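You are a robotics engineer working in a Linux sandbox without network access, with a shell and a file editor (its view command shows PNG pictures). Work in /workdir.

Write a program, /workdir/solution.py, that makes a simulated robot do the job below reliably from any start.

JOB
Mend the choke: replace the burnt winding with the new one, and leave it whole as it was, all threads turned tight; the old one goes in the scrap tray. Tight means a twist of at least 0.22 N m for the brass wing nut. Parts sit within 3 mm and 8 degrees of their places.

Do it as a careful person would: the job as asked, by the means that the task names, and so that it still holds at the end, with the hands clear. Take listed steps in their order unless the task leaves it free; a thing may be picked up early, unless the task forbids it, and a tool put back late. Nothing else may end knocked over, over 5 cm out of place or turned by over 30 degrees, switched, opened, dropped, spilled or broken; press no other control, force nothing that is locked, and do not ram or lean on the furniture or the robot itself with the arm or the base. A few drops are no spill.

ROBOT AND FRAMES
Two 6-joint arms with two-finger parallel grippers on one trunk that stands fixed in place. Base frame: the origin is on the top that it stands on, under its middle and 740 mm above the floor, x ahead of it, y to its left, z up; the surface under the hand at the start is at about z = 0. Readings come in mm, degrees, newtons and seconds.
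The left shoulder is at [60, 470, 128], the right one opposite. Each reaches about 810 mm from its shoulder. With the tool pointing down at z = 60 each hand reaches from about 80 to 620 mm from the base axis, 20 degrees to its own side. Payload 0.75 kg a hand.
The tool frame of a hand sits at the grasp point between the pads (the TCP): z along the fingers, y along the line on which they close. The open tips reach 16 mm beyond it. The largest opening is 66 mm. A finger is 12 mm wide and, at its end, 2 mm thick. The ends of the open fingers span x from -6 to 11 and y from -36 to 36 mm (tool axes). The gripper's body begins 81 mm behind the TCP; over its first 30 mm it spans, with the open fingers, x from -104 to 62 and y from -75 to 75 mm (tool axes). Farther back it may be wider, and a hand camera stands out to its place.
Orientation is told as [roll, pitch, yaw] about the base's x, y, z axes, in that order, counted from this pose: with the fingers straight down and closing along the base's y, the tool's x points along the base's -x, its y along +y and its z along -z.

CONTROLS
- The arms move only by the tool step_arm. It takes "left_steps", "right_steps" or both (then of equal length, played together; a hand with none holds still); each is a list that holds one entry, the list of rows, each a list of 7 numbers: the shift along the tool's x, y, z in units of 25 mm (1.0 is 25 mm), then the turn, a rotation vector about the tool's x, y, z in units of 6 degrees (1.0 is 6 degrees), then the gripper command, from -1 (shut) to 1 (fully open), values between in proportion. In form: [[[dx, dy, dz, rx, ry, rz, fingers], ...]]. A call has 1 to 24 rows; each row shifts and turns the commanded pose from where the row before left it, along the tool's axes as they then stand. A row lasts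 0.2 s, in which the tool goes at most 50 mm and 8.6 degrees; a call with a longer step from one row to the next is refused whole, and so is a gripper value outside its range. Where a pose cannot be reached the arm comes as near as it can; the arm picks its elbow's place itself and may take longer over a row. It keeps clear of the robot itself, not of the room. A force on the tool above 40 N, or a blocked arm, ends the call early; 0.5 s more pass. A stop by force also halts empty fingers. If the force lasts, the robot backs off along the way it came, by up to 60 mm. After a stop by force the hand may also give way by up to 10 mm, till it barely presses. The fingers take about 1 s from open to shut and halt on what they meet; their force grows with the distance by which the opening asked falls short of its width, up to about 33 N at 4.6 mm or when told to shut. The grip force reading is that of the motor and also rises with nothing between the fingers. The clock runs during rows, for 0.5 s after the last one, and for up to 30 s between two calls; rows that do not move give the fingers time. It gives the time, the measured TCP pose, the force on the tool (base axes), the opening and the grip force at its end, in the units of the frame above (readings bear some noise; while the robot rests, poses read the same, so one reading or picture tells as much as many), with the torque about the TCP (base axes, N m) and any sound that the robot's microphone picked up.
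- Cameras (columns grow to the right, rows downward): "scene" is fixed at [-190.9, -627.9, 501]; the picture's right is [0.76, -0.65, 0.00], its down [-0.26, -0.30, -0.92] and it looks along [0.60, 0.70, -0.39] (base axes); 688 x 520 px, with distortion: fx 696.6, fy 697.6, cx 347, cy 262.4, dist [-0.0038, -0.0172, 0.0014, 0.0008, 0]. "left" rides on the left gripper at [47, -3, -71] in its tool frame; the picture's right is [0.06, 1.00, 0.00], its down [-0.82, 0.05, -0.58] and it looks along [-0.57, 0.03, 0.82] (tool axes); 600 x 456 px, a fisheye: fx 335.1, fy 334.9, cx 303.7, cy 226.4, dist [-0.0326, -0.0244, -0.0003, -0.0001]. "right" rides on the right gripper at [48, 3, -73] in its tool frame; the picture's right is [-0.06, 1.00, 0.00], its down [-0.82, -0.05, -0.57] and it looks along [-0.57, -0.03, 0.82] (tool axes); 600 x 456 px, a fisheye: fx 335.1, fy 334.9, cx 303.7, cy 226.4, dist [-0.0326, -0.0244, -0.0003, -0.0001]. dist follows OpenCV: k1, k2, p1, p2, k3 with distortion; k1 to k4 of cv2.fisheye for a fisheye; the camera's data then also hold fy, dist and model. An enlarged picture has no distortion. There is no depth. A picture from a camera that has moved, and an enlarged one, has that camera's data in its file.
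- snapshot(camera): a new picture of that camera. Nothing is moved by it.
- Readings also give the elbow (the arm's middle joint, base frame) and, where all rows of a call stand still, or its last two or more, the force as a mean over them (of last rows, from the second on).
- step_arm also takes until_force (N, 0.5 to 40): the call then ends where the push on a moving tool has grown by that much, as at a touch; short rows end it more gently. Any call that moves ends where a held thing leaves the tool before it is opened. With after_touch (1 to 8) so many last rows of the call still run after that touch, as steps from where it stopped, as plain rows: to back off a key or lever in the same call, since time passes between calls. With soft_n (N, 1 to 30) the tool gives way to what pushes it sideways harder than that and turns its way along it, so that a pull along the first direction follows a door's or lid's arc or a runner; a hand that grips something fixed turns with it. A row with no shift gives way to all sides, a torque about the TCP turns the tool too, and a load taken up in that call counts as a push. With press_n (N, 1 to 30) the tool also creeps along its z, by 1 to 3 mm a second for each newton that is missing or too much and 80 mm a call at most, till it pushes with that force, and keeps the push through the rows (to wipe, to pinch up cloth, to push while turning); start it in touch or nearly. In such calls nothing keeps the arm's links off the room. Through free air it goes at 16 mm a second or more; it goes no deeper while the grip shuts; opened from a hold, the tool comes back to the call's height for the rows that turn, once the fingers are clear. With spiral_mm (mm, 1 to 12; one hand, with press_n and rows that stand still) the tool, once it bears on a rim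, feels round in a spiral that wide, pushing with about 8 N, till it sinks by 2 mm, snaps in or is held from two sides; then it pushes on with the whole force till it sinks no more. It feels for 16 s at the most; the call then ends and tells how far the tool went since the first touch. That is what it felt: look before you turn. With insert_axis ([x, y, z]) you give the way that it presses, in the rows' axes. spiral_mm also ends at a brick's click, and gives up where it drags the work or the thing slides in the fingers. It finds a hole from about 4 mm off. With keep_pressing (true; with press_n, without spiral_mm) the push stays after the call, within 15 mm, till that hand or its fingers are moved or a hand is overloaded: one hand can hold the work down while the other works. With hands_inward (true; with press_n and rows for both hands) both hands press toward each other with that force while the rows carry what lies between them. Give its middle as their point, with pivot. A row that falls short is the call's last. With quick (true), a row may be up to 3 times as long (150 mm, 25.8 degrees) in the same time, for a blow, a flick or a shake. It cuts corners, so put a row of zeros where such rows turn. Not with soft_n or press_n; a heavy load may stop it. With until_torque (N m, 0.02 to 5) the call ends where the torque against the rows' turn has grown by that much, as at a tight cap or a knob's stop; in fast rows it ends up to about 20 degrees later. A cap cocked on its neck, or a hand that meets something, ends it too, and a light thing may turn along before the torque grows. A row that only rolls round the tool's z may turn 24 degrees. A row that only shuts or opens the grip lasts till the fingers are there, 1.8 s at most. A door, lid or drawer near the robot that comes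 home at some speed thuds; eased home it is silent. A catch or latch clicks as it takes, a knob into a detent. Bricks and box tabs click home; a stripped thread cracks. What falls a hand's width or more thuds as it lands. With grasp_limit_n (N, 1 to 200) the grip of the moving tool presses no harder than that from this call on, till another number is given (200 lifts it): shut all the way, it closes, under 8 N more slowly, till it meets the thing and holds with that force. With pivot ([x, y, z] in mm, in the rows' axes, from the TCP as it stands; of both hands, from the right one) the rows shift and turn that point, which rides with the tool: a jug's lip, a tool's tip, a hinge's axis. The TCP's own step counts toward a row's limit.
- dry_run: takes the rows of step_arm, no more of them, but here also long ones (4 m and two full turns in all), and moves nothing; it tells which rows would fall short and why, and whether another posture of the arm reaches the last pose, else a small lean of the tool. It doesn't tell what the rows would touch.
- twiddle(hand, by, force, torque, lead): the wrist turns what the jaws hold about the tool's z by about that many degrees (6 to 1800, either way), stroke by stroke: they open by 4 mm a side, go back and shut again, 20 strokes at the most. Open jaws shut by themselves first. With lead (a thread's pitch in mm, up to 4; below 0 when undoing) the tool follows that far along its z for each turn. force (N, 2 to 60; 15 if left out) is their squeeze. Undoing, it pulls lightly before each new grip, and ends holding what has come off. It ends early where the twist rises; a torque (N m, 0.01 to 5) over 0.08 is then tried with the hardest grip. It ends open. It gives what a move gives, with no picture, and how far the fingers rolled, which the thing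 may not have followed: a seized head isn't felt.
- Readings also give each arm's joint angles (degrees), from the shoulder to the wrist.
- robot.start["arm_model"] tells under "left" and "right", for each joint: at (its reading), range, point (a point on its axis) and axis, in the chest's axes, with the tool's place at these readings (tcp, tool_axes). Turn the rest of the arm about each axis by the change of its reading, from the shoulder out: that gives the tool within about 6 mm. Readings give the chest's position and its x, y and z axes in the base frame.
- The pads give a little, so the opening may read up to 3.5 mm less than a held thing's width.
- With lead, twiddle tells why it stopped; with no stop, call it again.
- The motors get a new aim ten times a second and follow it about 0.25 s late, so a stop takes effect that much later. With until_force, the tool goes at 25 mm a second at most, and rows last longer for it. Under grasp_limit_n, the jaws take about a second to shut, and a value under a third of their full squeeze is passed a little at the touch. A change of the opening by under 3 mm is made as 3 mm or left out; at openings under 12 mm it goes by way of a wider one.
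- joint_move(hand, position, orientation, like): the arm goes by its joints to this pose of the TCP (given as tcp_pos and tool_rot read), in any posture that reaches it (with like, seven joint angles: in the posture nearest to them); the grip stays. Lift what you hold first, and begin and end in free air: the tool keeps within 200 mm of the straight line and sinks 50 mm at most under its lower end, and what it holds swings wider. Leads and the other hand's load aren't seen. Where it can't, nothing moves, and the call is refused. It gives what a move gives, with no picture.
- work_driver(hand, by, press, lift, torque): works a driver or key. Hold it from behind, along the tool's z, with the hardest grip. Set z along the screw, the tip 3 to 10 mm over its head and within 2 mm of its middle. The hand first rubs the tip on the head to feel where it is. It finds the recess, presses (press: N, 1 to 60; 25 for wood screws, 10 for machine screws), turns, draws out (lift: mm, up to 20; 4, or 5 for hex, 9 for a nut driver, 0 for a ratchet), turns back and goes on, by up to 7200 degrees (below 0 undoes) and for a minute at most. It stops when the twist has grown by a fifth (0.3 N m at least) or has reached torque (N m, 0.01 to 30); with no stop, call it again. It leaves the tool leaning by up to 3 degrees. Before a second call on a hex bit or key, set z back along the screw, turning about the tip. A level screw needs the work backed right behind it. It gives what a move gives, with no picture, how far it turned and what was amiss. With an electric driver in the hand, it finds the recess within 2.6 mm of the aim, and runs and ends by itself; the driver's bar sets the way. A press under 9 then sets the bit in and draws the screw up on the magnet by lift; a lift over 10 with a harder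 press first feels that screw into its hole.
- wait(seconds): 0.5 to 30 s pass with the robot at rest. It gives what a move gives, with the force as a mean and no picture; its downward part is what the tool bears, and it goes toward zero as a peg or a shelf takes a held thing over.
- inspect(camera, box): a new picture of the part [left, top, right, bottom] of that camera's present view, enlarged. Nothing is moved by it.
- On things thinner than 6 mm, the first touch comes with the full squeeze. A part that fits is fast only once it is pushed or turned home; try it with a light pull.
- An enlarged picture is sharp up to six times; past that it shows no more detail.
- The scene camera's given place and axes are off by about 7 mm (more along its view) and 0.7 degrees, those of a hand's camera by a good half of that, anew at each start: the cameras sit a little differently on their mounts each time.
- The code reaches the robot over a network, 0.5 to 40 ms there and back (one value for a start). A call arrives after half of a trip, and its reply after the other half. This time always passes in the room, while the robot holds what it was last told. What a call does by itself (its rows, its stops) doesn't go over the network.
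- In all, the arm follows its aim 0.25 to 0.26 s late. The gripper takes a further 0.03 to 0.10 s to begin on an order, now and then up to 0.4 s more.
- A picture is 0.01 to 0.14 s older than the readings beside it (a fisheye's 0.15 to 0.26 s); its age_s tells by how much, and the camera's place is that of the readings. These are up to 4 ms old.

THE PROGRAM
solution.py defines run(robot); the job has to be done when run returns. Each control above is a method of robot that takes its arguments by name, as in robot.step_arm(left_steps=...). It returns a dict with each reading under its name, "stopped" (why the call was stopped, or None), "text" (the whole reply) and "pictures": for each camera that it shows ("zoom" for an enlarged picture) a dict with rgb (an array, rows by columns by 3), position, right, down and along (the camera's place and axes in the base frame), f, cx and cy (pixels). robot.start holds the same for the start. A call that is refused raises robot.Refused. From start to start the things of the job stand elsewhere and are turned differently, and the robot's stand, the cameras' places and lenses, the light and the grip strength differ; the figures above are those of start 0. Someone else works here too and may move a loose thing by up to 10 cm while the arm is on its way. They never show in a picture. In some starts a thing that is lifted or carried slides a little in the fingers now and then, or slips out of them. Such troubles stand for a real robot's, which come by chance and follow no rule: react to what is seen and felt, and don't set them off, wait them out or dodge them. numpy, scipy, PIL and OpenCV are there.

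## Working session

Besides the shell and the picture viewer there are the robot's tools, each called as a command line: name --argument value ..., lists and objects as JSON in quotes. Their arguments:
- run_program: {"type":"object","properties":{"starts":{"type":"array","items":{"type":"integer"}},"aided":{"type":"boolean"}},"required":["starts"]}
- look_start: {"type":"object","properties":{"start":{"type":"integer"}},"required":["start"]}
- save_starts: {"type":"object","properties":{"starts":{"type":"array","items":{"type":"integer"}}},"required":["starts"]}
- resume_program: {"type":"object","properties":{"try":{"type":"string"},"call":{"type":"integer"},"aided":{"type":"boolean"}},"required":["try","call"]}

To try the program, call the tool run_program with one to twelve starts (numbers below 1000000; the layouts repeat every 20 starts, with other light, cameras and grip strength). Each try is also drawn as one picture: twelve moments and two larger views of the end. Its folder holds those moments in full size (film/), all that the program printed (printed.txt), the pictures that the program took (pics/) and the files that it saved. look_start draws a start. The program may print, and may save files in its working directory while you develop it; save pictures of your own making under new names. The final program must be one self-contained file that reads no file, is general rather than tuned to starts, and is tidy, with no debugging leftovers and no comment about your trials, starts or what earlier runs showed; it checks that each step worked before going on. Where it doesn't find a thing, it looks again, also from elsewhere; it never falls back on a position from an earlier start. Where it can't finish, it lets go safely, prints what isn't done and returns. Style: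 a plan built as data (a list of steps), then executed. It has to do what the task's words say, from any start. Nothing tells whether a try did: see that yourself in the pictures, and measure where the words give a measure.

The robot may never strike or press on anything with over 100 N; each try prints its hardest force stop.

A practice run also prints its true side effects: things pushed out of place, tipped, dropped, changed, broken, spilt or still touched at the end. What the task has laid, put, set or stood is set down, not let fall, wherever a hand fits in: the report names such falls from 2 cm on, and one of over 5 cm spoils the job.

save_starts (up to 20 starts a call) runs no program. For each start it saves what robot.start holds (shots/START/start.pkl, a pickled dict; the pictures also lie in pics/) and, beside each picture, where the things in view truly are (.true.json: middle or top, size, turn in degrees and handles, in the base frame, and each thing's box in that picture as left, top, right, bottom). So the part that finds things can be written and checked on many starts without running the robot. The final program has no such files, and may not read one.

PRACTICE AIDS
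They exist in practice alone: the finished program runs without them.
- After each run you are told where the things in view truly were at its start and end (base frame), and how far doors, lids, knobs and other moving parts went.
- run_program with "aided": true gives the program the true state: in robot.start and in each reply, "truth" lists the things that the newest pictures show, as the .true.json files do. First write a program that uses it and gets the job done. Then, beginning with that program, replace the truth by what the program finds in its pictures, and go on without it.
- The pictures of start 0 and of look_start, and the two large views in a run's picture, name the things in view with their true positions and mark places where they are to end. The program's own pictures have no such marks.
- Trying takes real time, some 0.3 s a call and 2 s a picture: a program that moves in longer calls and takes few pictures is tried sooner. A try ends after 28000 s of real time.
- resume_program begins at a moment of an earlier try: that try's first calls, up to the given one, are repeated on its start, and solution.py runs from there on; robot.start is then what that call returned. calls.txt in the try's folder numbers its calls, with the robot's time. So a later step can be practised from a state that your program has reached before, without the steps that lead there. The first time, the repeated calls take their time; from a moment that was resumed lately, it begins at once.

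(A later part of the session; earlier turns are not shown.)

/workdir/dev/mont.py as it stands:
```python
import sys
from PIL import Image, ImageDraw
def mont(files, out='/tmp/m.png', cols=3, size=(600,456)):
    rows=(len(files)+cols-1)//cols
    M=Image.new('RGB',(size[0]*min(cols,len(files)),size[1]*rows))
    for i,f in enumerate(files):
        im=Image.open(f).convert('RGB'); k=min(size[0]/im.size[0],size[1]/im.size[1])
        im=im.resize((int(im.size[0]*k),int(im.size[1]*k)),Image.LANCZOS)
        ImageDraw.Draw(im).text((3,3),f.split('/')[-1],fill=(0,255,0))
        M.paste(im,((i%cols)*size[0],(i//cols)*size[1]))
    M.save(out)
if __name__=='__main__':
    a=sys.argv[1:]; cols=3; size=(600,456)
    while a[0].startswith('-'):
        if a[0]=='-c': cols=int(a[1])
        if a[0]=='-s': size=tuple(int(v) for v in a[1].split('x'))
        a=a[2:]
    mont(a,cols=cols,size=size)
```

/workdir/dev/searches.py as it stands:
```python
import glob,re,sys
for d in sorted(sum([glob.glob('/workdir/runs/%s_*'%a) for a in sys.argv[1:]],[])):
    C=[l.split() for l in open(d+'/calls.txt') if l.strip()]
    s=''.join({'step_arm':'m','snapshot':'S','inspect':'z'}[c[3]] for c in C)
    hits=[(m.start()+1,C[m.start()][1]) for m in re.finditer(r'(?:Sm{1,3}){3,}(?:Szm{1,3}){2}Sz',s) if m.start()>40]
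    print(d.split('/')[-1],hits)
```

```bash
cd /workdir && python3 dev/searches.py 035; for p in 213:529 220:431 221:398 222:386 225:417; do s=${p%:*}; c=${p#*:}; echo "== $s $c"; sed -n "$((c-14)),$((c+22))p" runs/035_start$s/calls.txt | cut -c1-110 | awk '{printf "%s:%s(%s) ", $1,$4,$2}'; echo; ls runs/035_start$s/pics | grep png | awk -F_ -v c=$c '($1+0)>c-40 && ($1+0)<c+30' | tr '\n' ' '; echo; done
```

```text
035_start212 []
035_start213 [(529, '819.8')]
035_start214 []
035_start215 []
035_start216 []
035_start217 []
035_start218 []
035_start219 []
035_start220 [(431, '677.5')]
035_start221 [(398, '635.1')]
035_start222 [(386, '616.1')]
035_start225 [(417, '644.2')]
== 213 529
515:step_arm(792.4) 516:step_arm(796.0) 517:step_arm(796.9) 518:step_arm(798.2) 519:step_arm(800.8) 520:snapshot(800.8) 521:inspect(800.8) 522:step_arm(802.8) 523:step_arm(808.3) 524:step_arm(813.2) 525:snapshot(813.2) 526:inspect(813.2) 527:step_arm(818.5) 528:step_arm(819.8) 529:snapshot(819.8) 530:step_arm(823.7) 531:snapshot(823.7) 532:step_arm(827.6) 533:snapshot(827.6) 534:step_arm(832.9) 535:snapshot(832.9) 536:step_arm(843.4) 537:snapshot(843.4) 538:inspect(843.9) 539:step_arm(847.5) 540:snapshot(847.5) 541:inspect(847.8) 542:step_arm(852.6) 543:snapshot(852.6) 544:inspect(853.2) 545:step_arm(857.0) 546:step_arm(860.7) 547:snapshot(860.7) 548:inspect(860.7) 549:step_arm(863.6) 550:snapshot(863.6) 551:inspect(863.6) 
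490_zoom.png 493_right.png 494_zoom.png 501_right.png 502_zoom.png 506_left.png 507_zoom.png 509_left.png 510_zoom.png 516_left.png 517_zoom.png 524_left.png 525_zoom.png 527_left.png 528_zoom.png 535_left.png 536_zoom.png 540_left.png 541_zoom.png 544_left.png 545_zoom.png 553_left.png 554_zoom.png 557_left.png 558_zoom.png 
== 220 431
417:inspect(651.8) 418:step_arm(655.1) 419:step_arm(658.8) 420:step_arm(659.8) 421:step_arm(660.9) 422:step_arm(663.5) 423:snapshot(663.5) 424:inspect(663.6) 425:step_arm(665.6) 426:step_arm(670.8) 427:snapshot(670.9) 428:inspect(670.9) 429:step_arm(676.2) 430:step_arm(677.5) 431:snapshot(677.5) 432:step_arm(681.6) 433:snapshot(681.6) 434:step_arm(685.6) 435:snapshot(685.7) 436:step_arm(691.2) 437:snapshot(691.2) 438:step_arm(701.6) 439:snapshot(701.7) 440:inspect(702.1) 441:step_arm(705.5) 442:snapshot(705.6) 443:inspect(706.0) 444:step_arm(711.0) 445:snapshot(711.1) 446:inspect(711.5) 447:step_arm(715.5) 448:step_arm(719.0) 449:snapshot(719.0) 450:inspect(719.1) 451:step_arm(721.0) 452:step_arm(722.4) 453:step_arm(723.8) 
396_right.png 397_zoom.png 399_right.png 400_zoom.png 404_right.png 405_zoom.png 408_right.png 409_zoom.png 416_right.png 417_zoom.png 421_left.png 422_zoom.png 428_left.png 429_zoom.png 433_left.png 434_zoom.png 438_left.png 439_zoom.png 441_left.png 442_zoom.png 449_left.png 450_zoom.png 457_left.png 458_zoom.png 
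== 221 398
384:inspect(609.5) 385:step_arm(613.0) 386:step_arm(615.3) 387:step_arm(616.2) 388:step_arm(617.5) 389:step_arm(620.0) 390:snapshot(620.1) 391:inspect(620.1) 392:step_arm(625.0) 393:step_arm(628.8) 394:snapshot(628.8) 395:inspect(628.8) 396:step_arm(634.2) 397:step_arm(635.1) 398:snapshot(635.1) 399:step_arm(639.6) 400:snapshot(639.6) 401:step_arm(643.5) 402:snapshot(643.6) 403:step_arm(648.8) 404:snapshot(648.8) 405:step_arm(659.1) 406:snapshot(659.2) 407:inspect(659.5) 408:step_arm(663.1) 409:snapshot(663.1) 410:inspect(663.4) 411:step_arm(668.2) 412:snapshot(668.2) 413:inspect(668.5) 414:step_arm(672.8) 415:step_arm(676.0) 416:snapshot(676.0) 417:inspect(676.0) 418:step_arm(678.0) 419:snapshot(678.0) 420:inspect(678.1) 
361_left.png 362_zoom.png 365_left.png 366_zoom.png 373_left.png 374_zoom.png 377_left.png 378_zoom.png 380_left.png 381_zoom.png 388_left.png 389_zoom.png 393_left.png 394_zoom.png 402_left.png 403_zoom.png 407_right.png 408_zoom.png 411_right.png 412_zoom.png 414_right.png 415_zoom.png 425_right.png 426_zoom.png 
== 222 386
372:step_arm(587.8) 373:step_arm(588.7) 374:step_arm(589.9) 375:step_arm(592.4) 376:snapshot(592.4) 377:inspect(592.4) 378:step_arm(594.3) 379:step_arm(599.1) 380:step_arm(604.1) 381:snapshot(604.1) 382:inspect(604.2) 383:step_arm(610.1) 384:step_arm(613.9) 385:step_arm(616.1) 386:snapshot(616.1) 387:step_arm(620.4) 388:step_arm(625.0) 389:step_arm(625.9) 390:snapshot(625.9) 391:step_arm(629.8) 392:step_arm(630.7) 393:snapshot(630.8) 394:step_arm(636.0) 395:step_arm(637.0) 396:snapshot(637.0) 397:step_arm(649.4) 398:step_arm(651.3) 399:step_arm(655.8) 400:snapshot(655.8) 401:inspect(656.2) 402:step_arm(659.8) 403:snapshot(659.8) 404:inspect(660.3) 405:step_arm(665.1) 406:snapshot(665.1) 407:inspect(665.5) 408:step_arm(669.8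) 
347_zoom.png 355_left.png 356_zoom.png 360_left.png 361_zoom.png 363_left.png 364_zoom.png 369_left.png 370_zoom.png 374_left.png 375_zoom.png 382_left.png 383_zoom.png 387_left.png 388_zoom.png 390_left.png 391_zoom.png 410_left.png 411_zoom.png 414_left.png 415_zoom.png 
== 225 417
403:step_arm(627.0) 404:step_arm(628.3) 405:step_arm(629.6) 406:snapshot(629.6) 407:inspect(629.6) 408:step_arm(631.2) 409:step_arm(633.9) 410:snapshot(633.9) 411:inspect(633.9) 412:step_arm(636.5) 413:step_arm(637.4) 414:step_arm(638.7) 415:step_arm(643.1) 416:step_arm(644.2) 417:snapshot(644.2) 418:step_arm(648.3) 419:snapshot(648.3) 420:step_arm(652.3) 421:snapshot(652.3) 422:step_arm(657.5) 423:snapshot(657.5) 424:step_arm(667.8) 425:snapshot(667.8) 426:inspect(668.3) 427:step_arm(671.9) 428:snapshot(671.9) 429:inspect(672.2) 430:step_arm(677.0) 431:snapshot(677.0) 432:inspect(677.6) 433:step_arm(681.5) 434:step_arm(685.1) 435:snapshot(685.1) 436:inspect(685.1) 437:step_arm(688.1) 438:snapshot(688.1) 439:inspect(688.1) 
378_right.png 379_zoom.png 388_right.png 389_zoom.png 392_right.png 393_zoom.png 399_right.png 400_zoom.png 405_left.png 406_zoom.png 409_left.png 410_zoom.png 412_left.png 413_zoom.png 420_left.png 421_zoom.png 424_left.png 425_zoom.png 433_left.png 434_zoom.png 440_left.png 441_zoom.png 445_left.png 446_zoom.png 
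```

```bash
cd /workdir && cat > dev/around.py <<'E'
import glob,sys,os
sys.path.insert(0,'/workdir/dev')
from mont import mont
for s,c in [(213,529),(220,431),(221,398),(222,386),(225,417)]:
    d='/workdir/runs/035_start%d'%s
    C=[l.split() for l in open(d+'/calls.txt') if l.strip()]
    pc=[(i+1,x[3],x[1]) for i,x in enumerate(C) if x[3] in('snapshot','inspect')]
    P=sorted([f for f in glob.glob(d+'/pics/*.png') if not os.path.basename(f).startswith('000')],key=lambda f:int(os.path.basename(f).split('_')[0]))
    print(s,len(C),len(pc),len(P),[os.path.basename(p) for p in P[:8]],pc[:8])
E
python3 dev/around.py; head -12 runs/035_start213/calls.txt; cat runs/035_start213/pics/524_left.json | head -40
```

```text
213 1093 319 319 ['001_left.png', '002_zoom.png', '003_right.png', '004_zoom.png', '005_left.png', '009_right.png', '012_right.png', '013_zoom.png'] [(1, 'snapshot', '0.1'), (2, 'inspect', '0.1'), (3, 'snapshot', '0.4'), (4, 'inspect', '0.4'), (5, 'snapshot', '0.7'), (8, 'snapshot', '9.8'), (10, 'snapshot', '14.0'), (11, 'inspect', '15.6')]
220 1001 296 296 ['001_left.png', '002_zoom.png', '003_right.png', '004_zoom.png', '005_left.png', '009_right.png', '012_right.png', '013_zoom.png'] [(1, 'snapshot', '0.1'), (2, 'inspect', '0.1'), (3, 'snapshot', '0.4'), (4, 'inspect', '0.5'), (5, 'snapshot', '0.8'), (8, 'snapshot', '10.1'), (10, 'snapshot', '14.6'), (11, 'inspect', '17.4')]
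221 990 308 308 ['001_left.png', '002_zoom.png', '003_right.png', '004_zoom.png', '005_left.png', '009_right.png', '012_right.png', '015_right.png'] [(1, 'snapshot', '0.1'), (2, 'inspect', '0.1'), (3, 'snapshot', '0.4'), (4, 'inspect', '0.4'), (5, 'snapshot', '0.7'), (8, 'snapshot', '9.3'), (10, 'snapshot', '13.6'), (12, 'snapshot', '19.5')]
222 1097 315 315 ['001_left.png', '002_zoom.png', '003_right.png', '004_zoom.png', '005_left.png', '009_right.png', '012_right.png', '013_zoom.png'] [(1, 'snapshot', '0.1'), (2, 'inspect', '0.1'), (3, 'snapshot', '0.4'), (4, 'inspect', '0.4'), (5, 'snapshot', '0.6'), (8, 'snapshot', '9.6'), (10, 'snapshot', '13.8'), (11, 'inspect', '15.2')]
225 931 295 295 ['001_left.png', '002_zoom.png', '003_right.png', '004_zoom.png', '005_left.png', '009_right.png', '012_right.png', '013_zoom.png'] [(1, 'snapshot', '0.0'), (2, 'inspect', '0.1'), (3, 'snapshot', '0.3'), (4, 'inspect', '0.3'), (5, 'snapshot', '0.6'), (8, 'snapshot', '9.9'), (10, 'snapshot', '14.1'), (11, 'inspect', '16.2')]
1 0.1 s snapshot
2 0.1 s inspect
3 0.4 s snapshot
4 0.4 s inspect
5 0.7 s snapshot
6 6.6 s step_arm
7 9.7 s step_arm
8 9.8 s snapshot
9 14.0 s step_arm
10 14.0 s snapshot
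11 15.6 s inspect
12 18.7 s step_arm
{"position": [521.0, 137.6, 112.5], "right": [0.975, 0.2223, 0.0031], "down": [0.1104, -0.4963, 0.8611], "along": [0.193, -0.8392, -0.5085], "f": 335.1, "cx": 303.7, "cy": 226.4, "fy": 334.9, "dist": [-0.0326, -0.0244, -0.0003, -0.0001], "model": "fisheye", "age_s": 0.196}
```

```bash
cd /workdir && cat > dev/around.py <<'E'
import glob,sys,os
sys.path.insert(0,'/workdir/dev')
from mont import mont
for s,c in [(213,529),(220,431),(221,398),(222,386),(225,417)]:
    d='/workdir/runs/035_start%d'%s
    C=[l.split() for l in open(d+'/calls.txt') if l.strip()]
    pc=[i+1 for i,x in enumerate(C) if x[3] in('snapshot','inspect')]
    P=sorted([f for f in glob.glob(d+'/pics/*.png') if not os.path.basename(f).startswith('000')],key=lambda f:int(os.path.basename(f).split('_')[0]))
    k=pc.index(c)
    F=P[k-8:k+12]
    print(s,[(pc[k-8+i],os.path.basename(f)) for i,f in enumerate(F)])
    mont(F,out='/tmp/a%d.png'%s,cols=5,size=(390,296))
E
python3 dev/around.py
```

```text
213 [(505, '557_left.png'), (506, '558_zoom.png'), (513, '565_left.png'), (514, '566_zoom.png'), (520, '572_left.png'), (521, '573_zoom.png'), (525, '578_left.png'), (526, '579_zoom.png'), (529, '582_left.png'), (531, '584_left.png'), (533, '586_left.png'), (535, '588_left.png'), (537, '590_left.png'), (538, '591_zoom.png'), (540, '594_left.png'), (541, '595_zoom.png'), (543, '597_left.png'), (544, '598_zoom.png'), (547, '601_left.png'), (548, '602_zoom.png')]
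220 [(409, '457_left.png'), (410, '458_zoom.png'), (416, '465_left.png'), (417, '466_zoom.png'), (423, '472_left.png'), (424, '473_zoom.png'), (427, '476_left.png'), (428, '477_zoom.png'), (431, '480_left.png'), (433, '482_left.png'), (435, '485_left.png'), (437, '487_left.png'), (439, '489_left.png'), (440, '490_zoom.png'), (442, '492_left.png'), (443, '493_zoom.png'), (445, '495_left.png'), (446, '496_zoom.png'), (449, '499_left.png'), (450, '500_zoom.png')]
221 [(379, '425_right.png'), (380, '426_zoom.png'), (383, '429_right.png'), (384, '430_zoom.png'), (390, '437_right.png'), (391, '438_zoom.png'), (394, '441_left.png'), (395, '442_zoom.png'), (398, '445_left.png'), (400, '447_left.png'), (402, '449_left.png'), (404, '452_left.png'), (406, '454_left.png'), (407, '455_zoom.png'), (409, '457_left.png'), (410, '458_zoom.png'), (412, '460_left.png'), (413, '461_zoom.png'), (416, '464_left.png'), (417, '465_zoom.png')]
222 [(364, '410_left.png'), (365, '411_zoom.png'), (368, '414_left.png'), (369, '415_zoom.png'), (376, '423_left.png'), (377, '424_zoom.png'), (381, '428_right.png'), (382, '429_zoom.png'), (386, '434_left.png'), (390, '438_right.png'), (393, '441_right.png'), (396, '444_right.png'), (400, '449_left.png'), (401, '450_zoom.png'), (403, '452_left.png'), (404, '453_zoom.png'), (406, '455_left.png'), (407, '456_zoom.png'), (412, '461_right.png'), (413, '462_zoom.png')]
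225 [(397, '445_left.png'), (398, '446_zoom.png'), (400, '448_left.png'), (401, '449_zoom.png'), (406, '455_left.png'), (407, '456_zoom.png'), (410, '459_left.png'), (411, '460_zoom.png'), (417, '466_left.png'), (419, '468_left.png'), (421, '470_left.png'), (423, '472_left.png'), (425, '475_left.png'), (426, '476_zoom.png'), (428, '478_left.png'), (429, '479_zoom.png'), (431, '481_left.png'), (432, '482_zoom.png'), (435, '485_left.png'), (436, '486_zoom.png')]
```

View /tmp/a213.png

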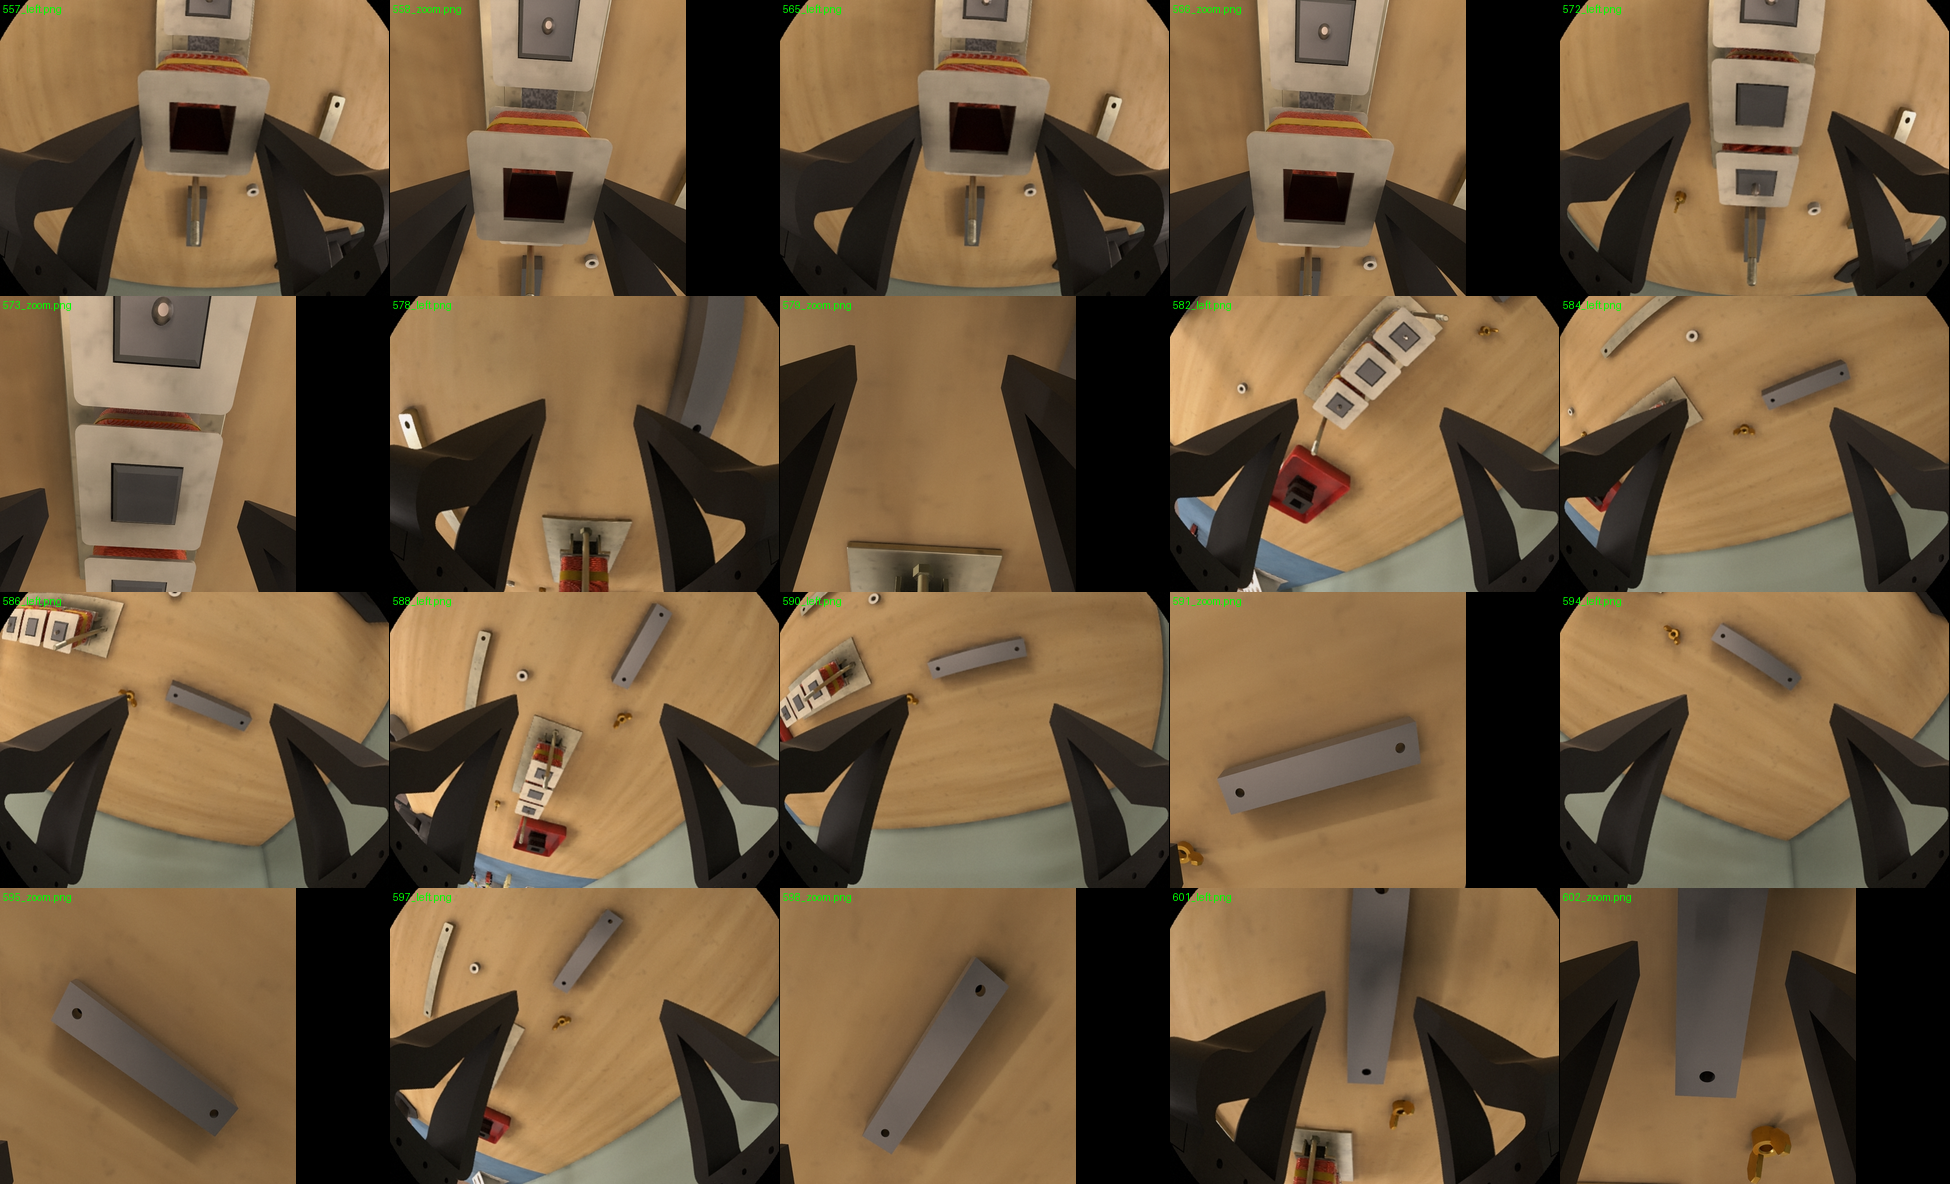

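View /tmp/a220.png

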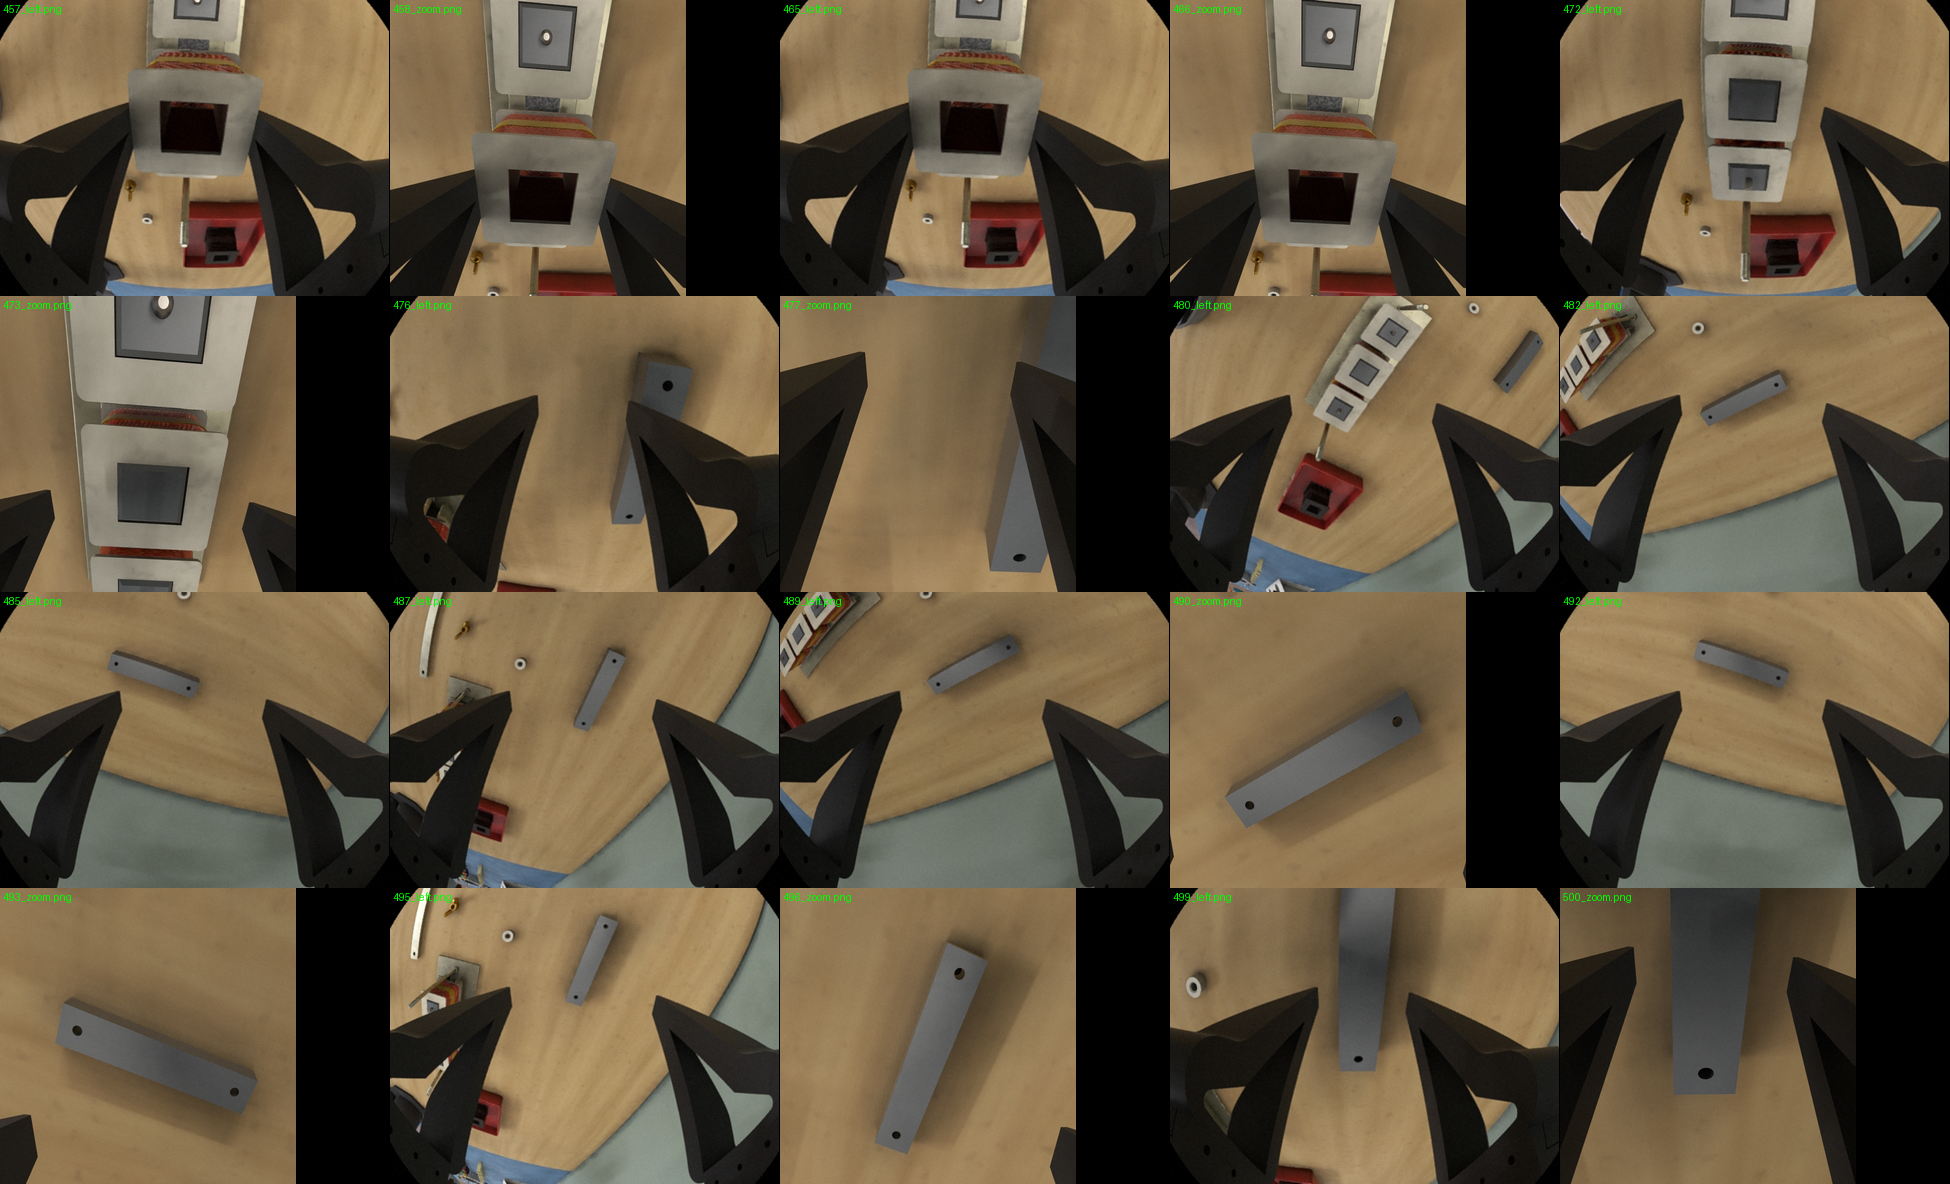

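View /tmp/a221.png

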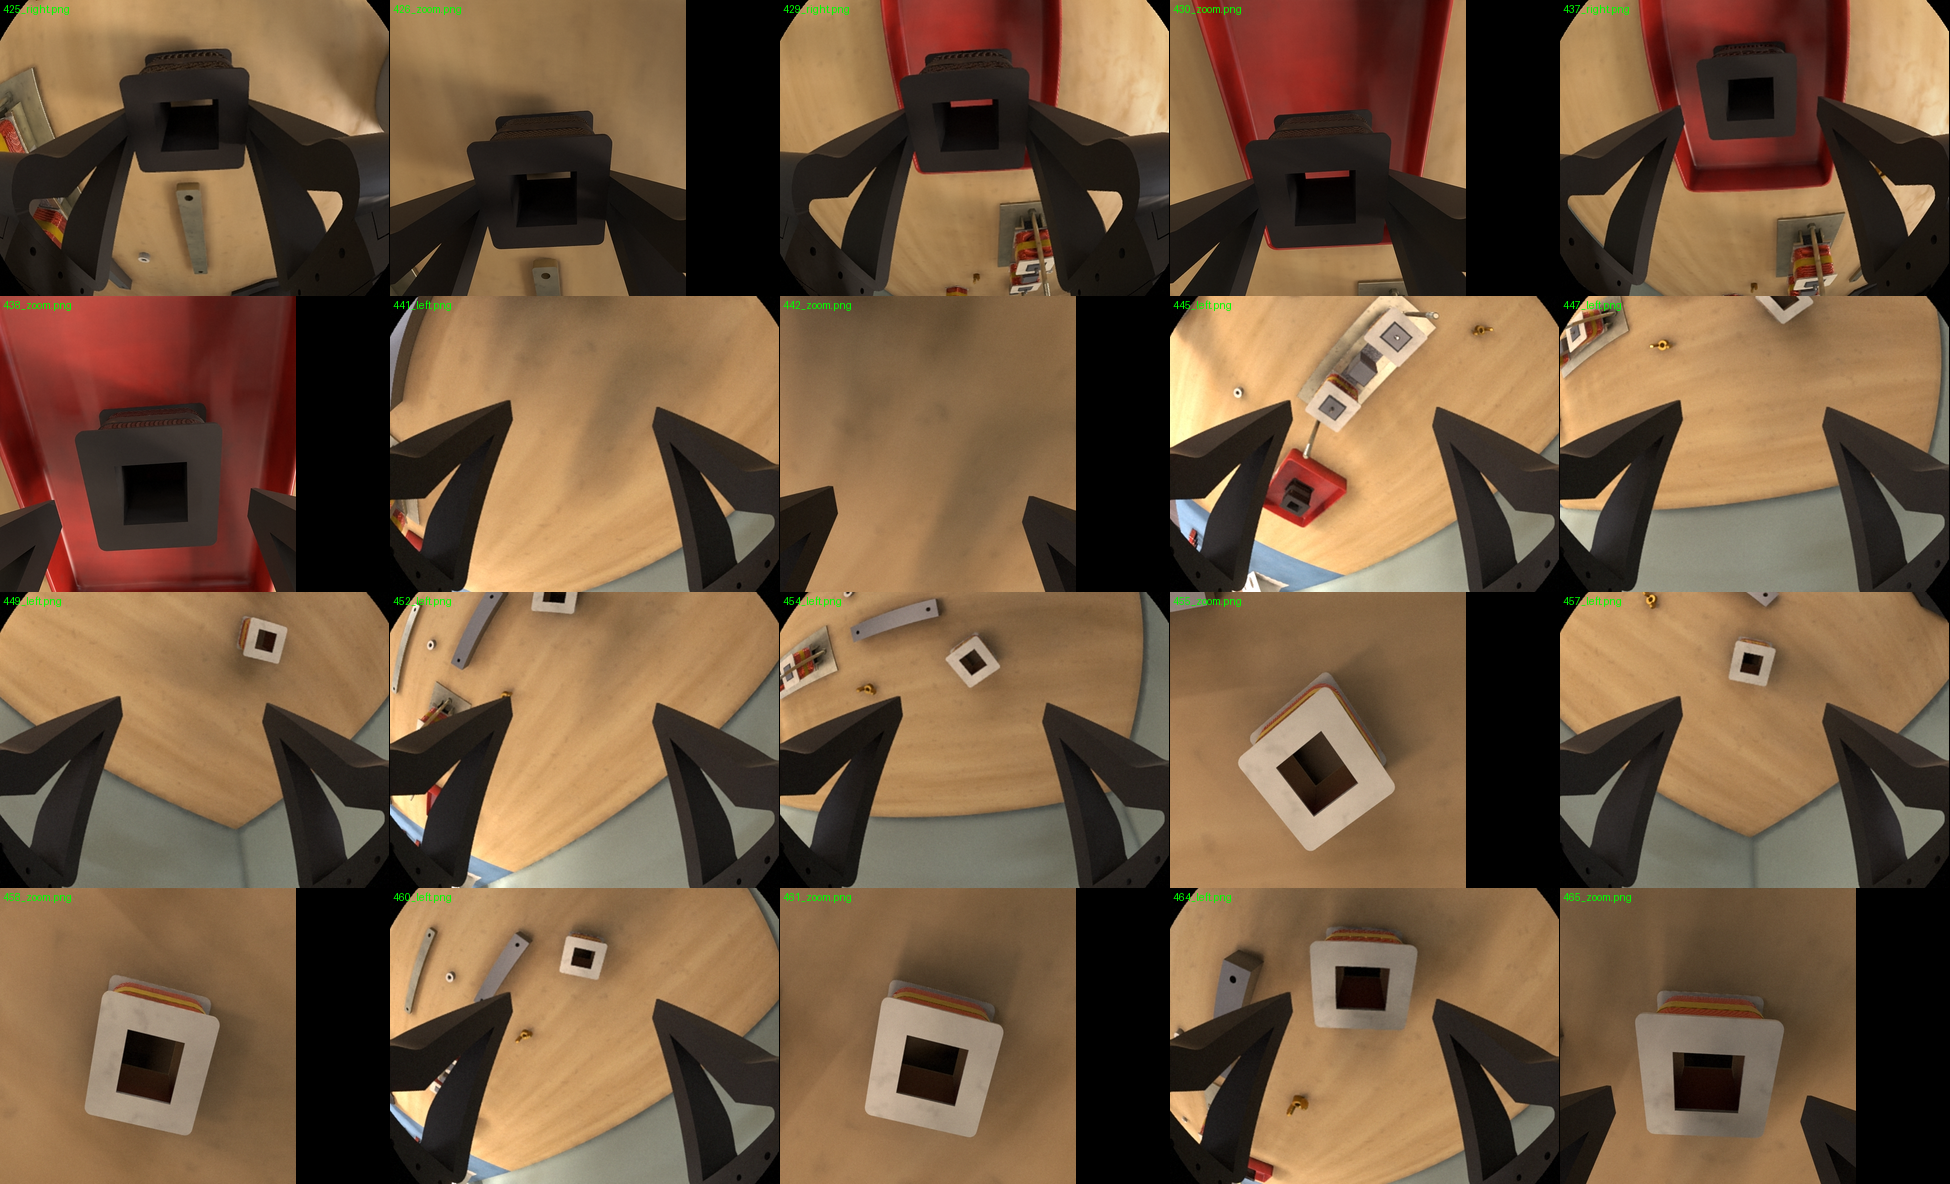

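View /tmp/a222.png

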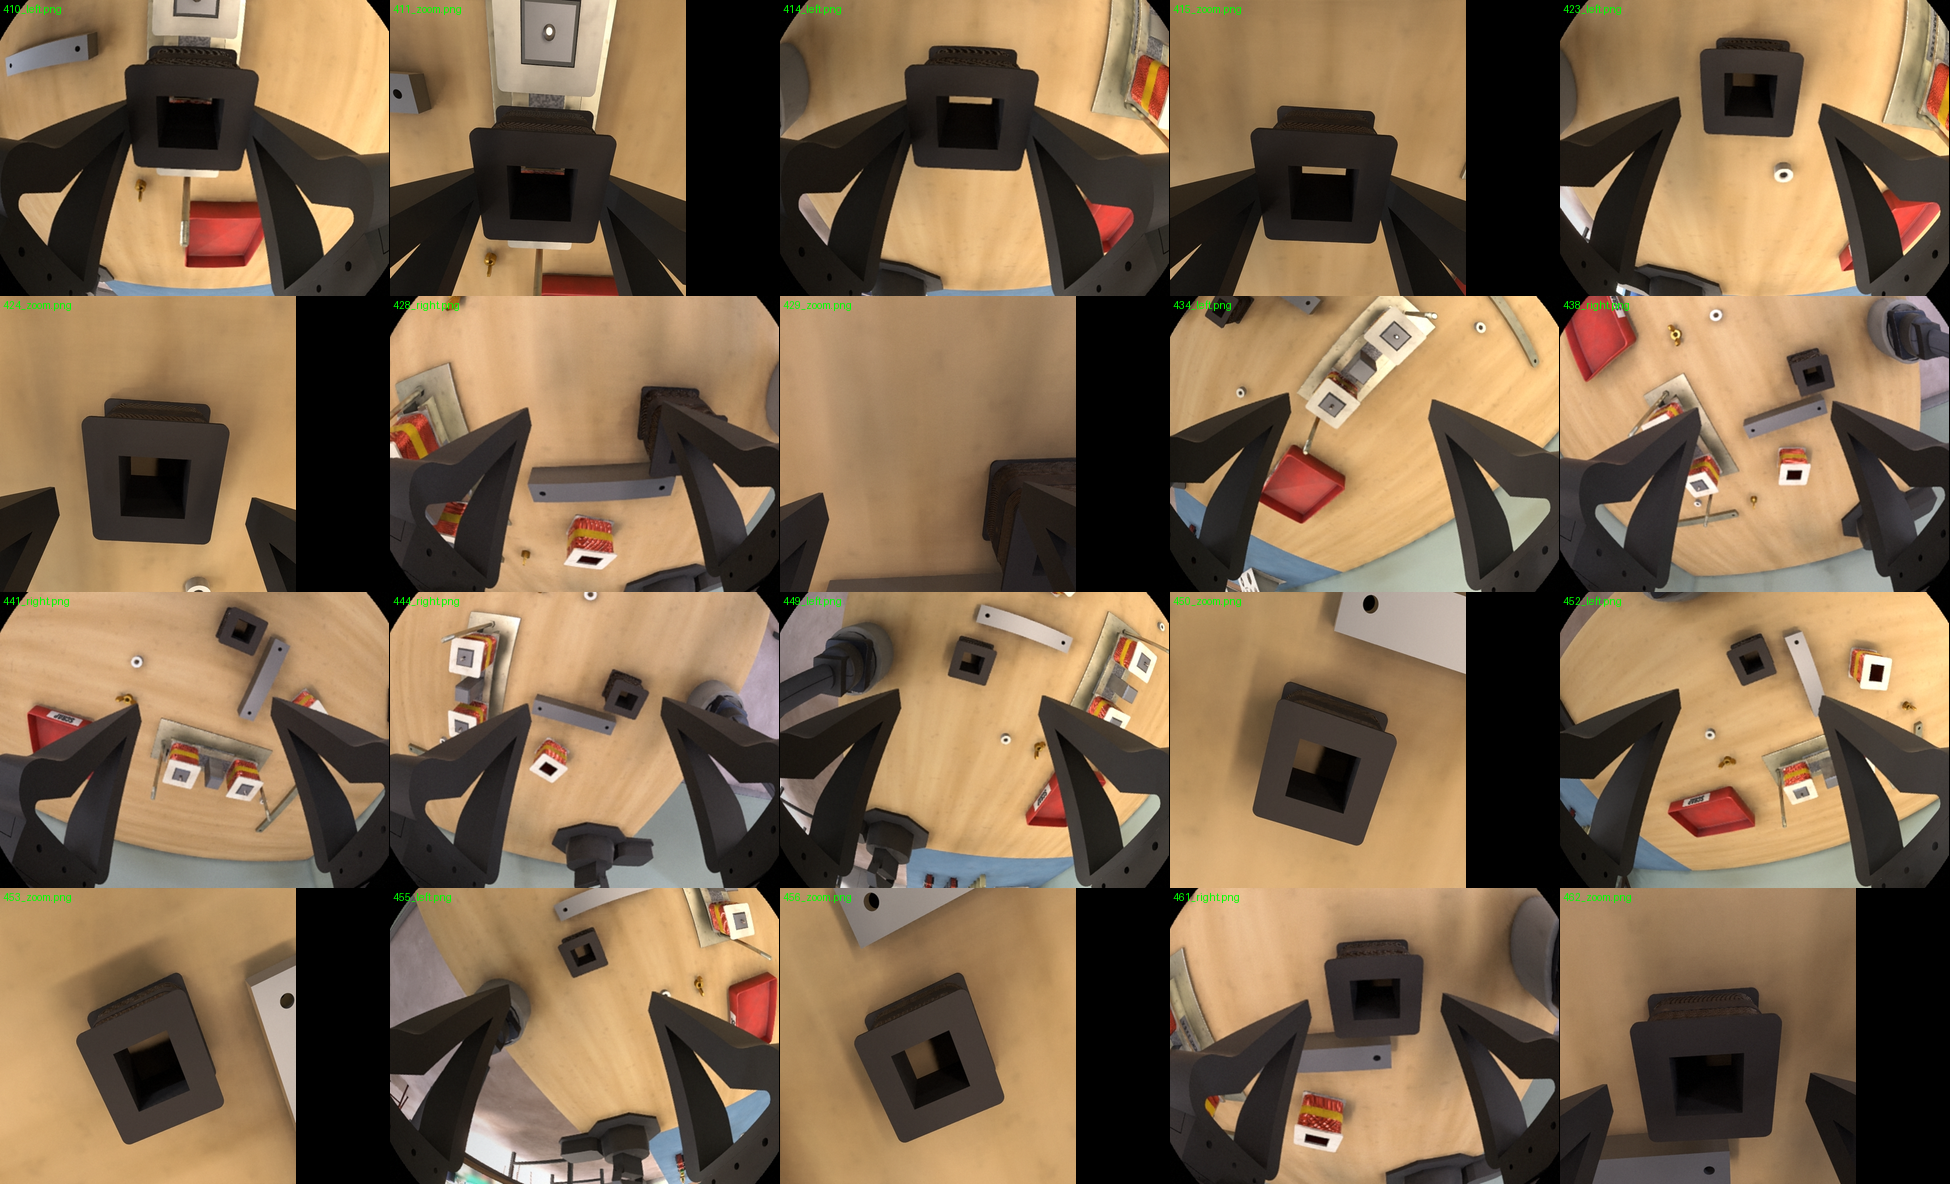

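View /tmp/a225.png

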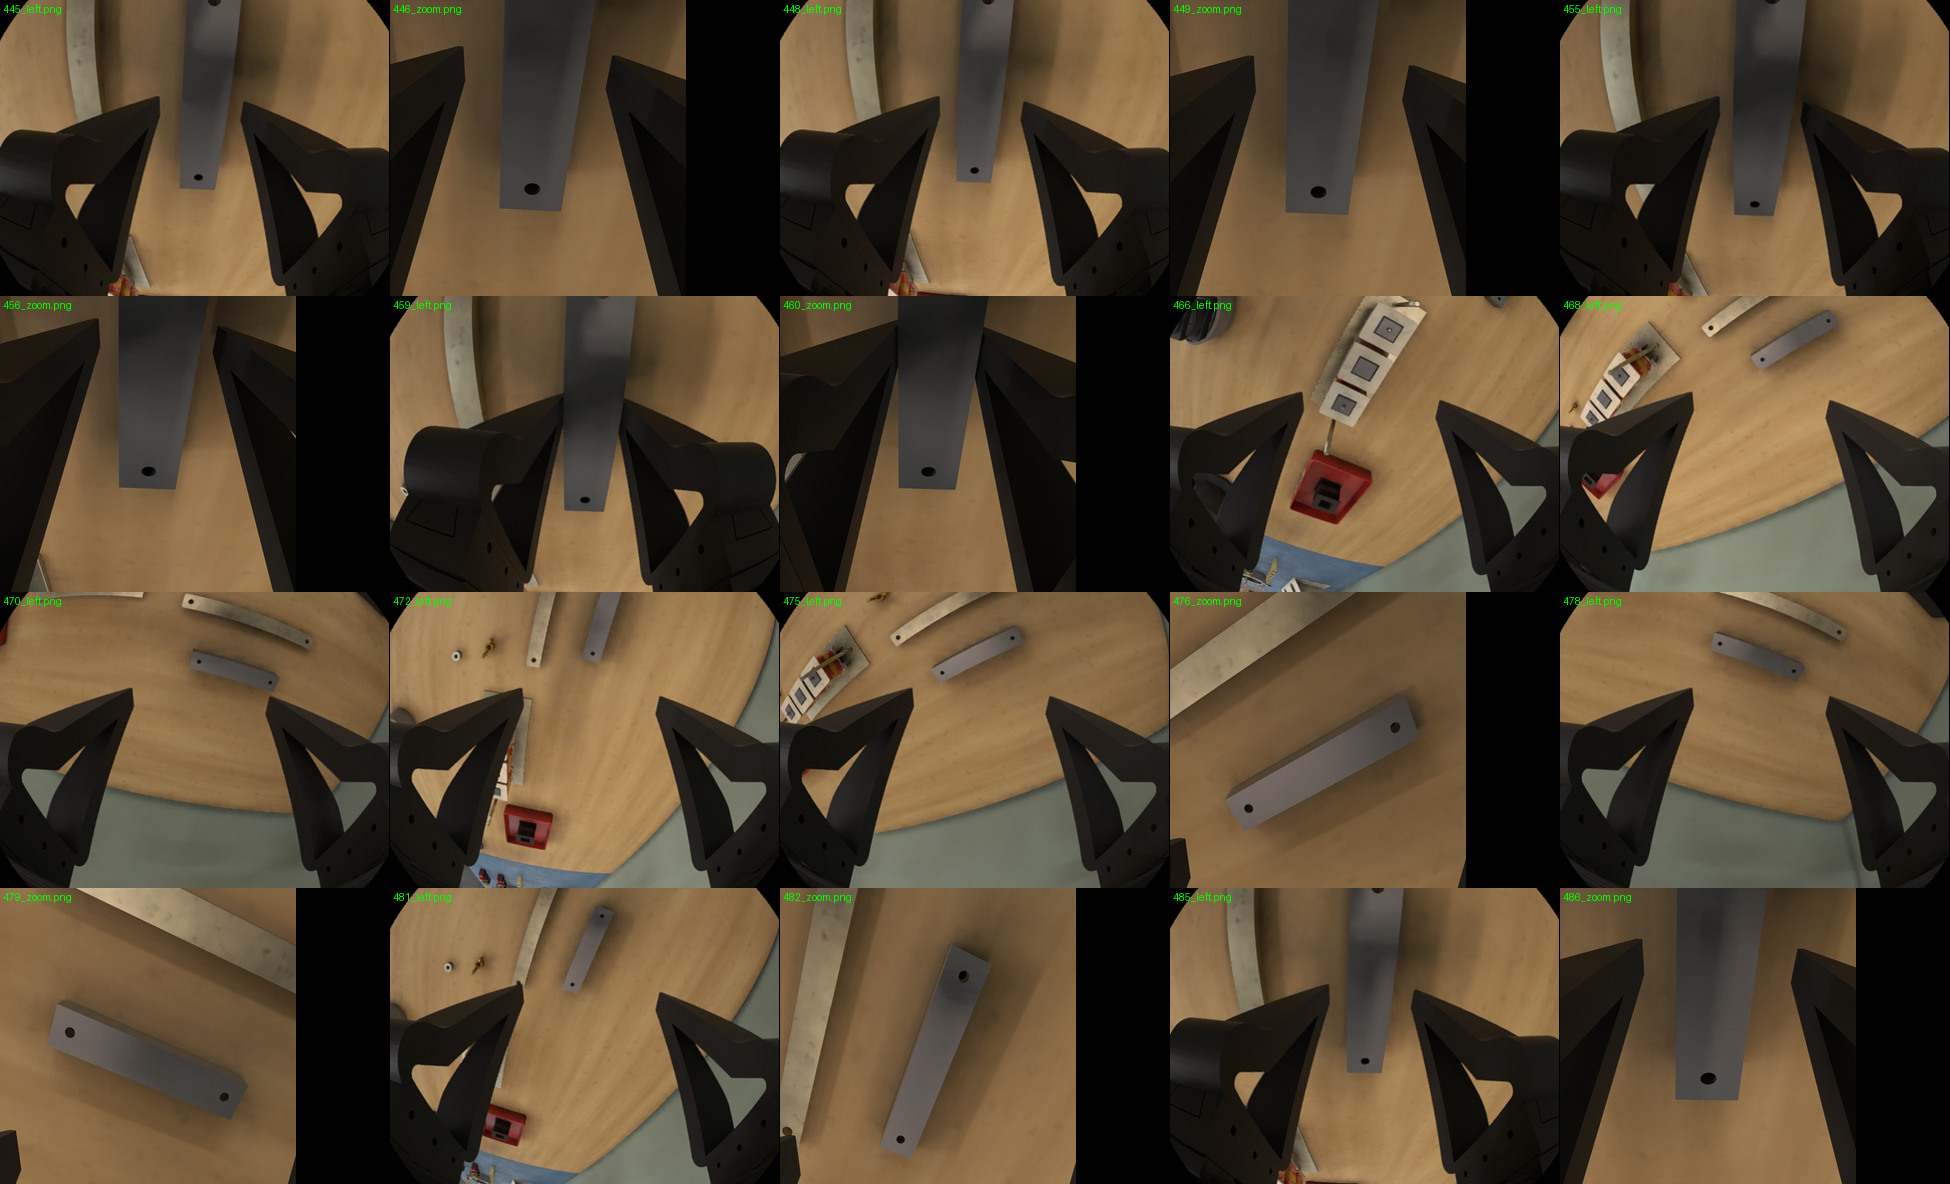

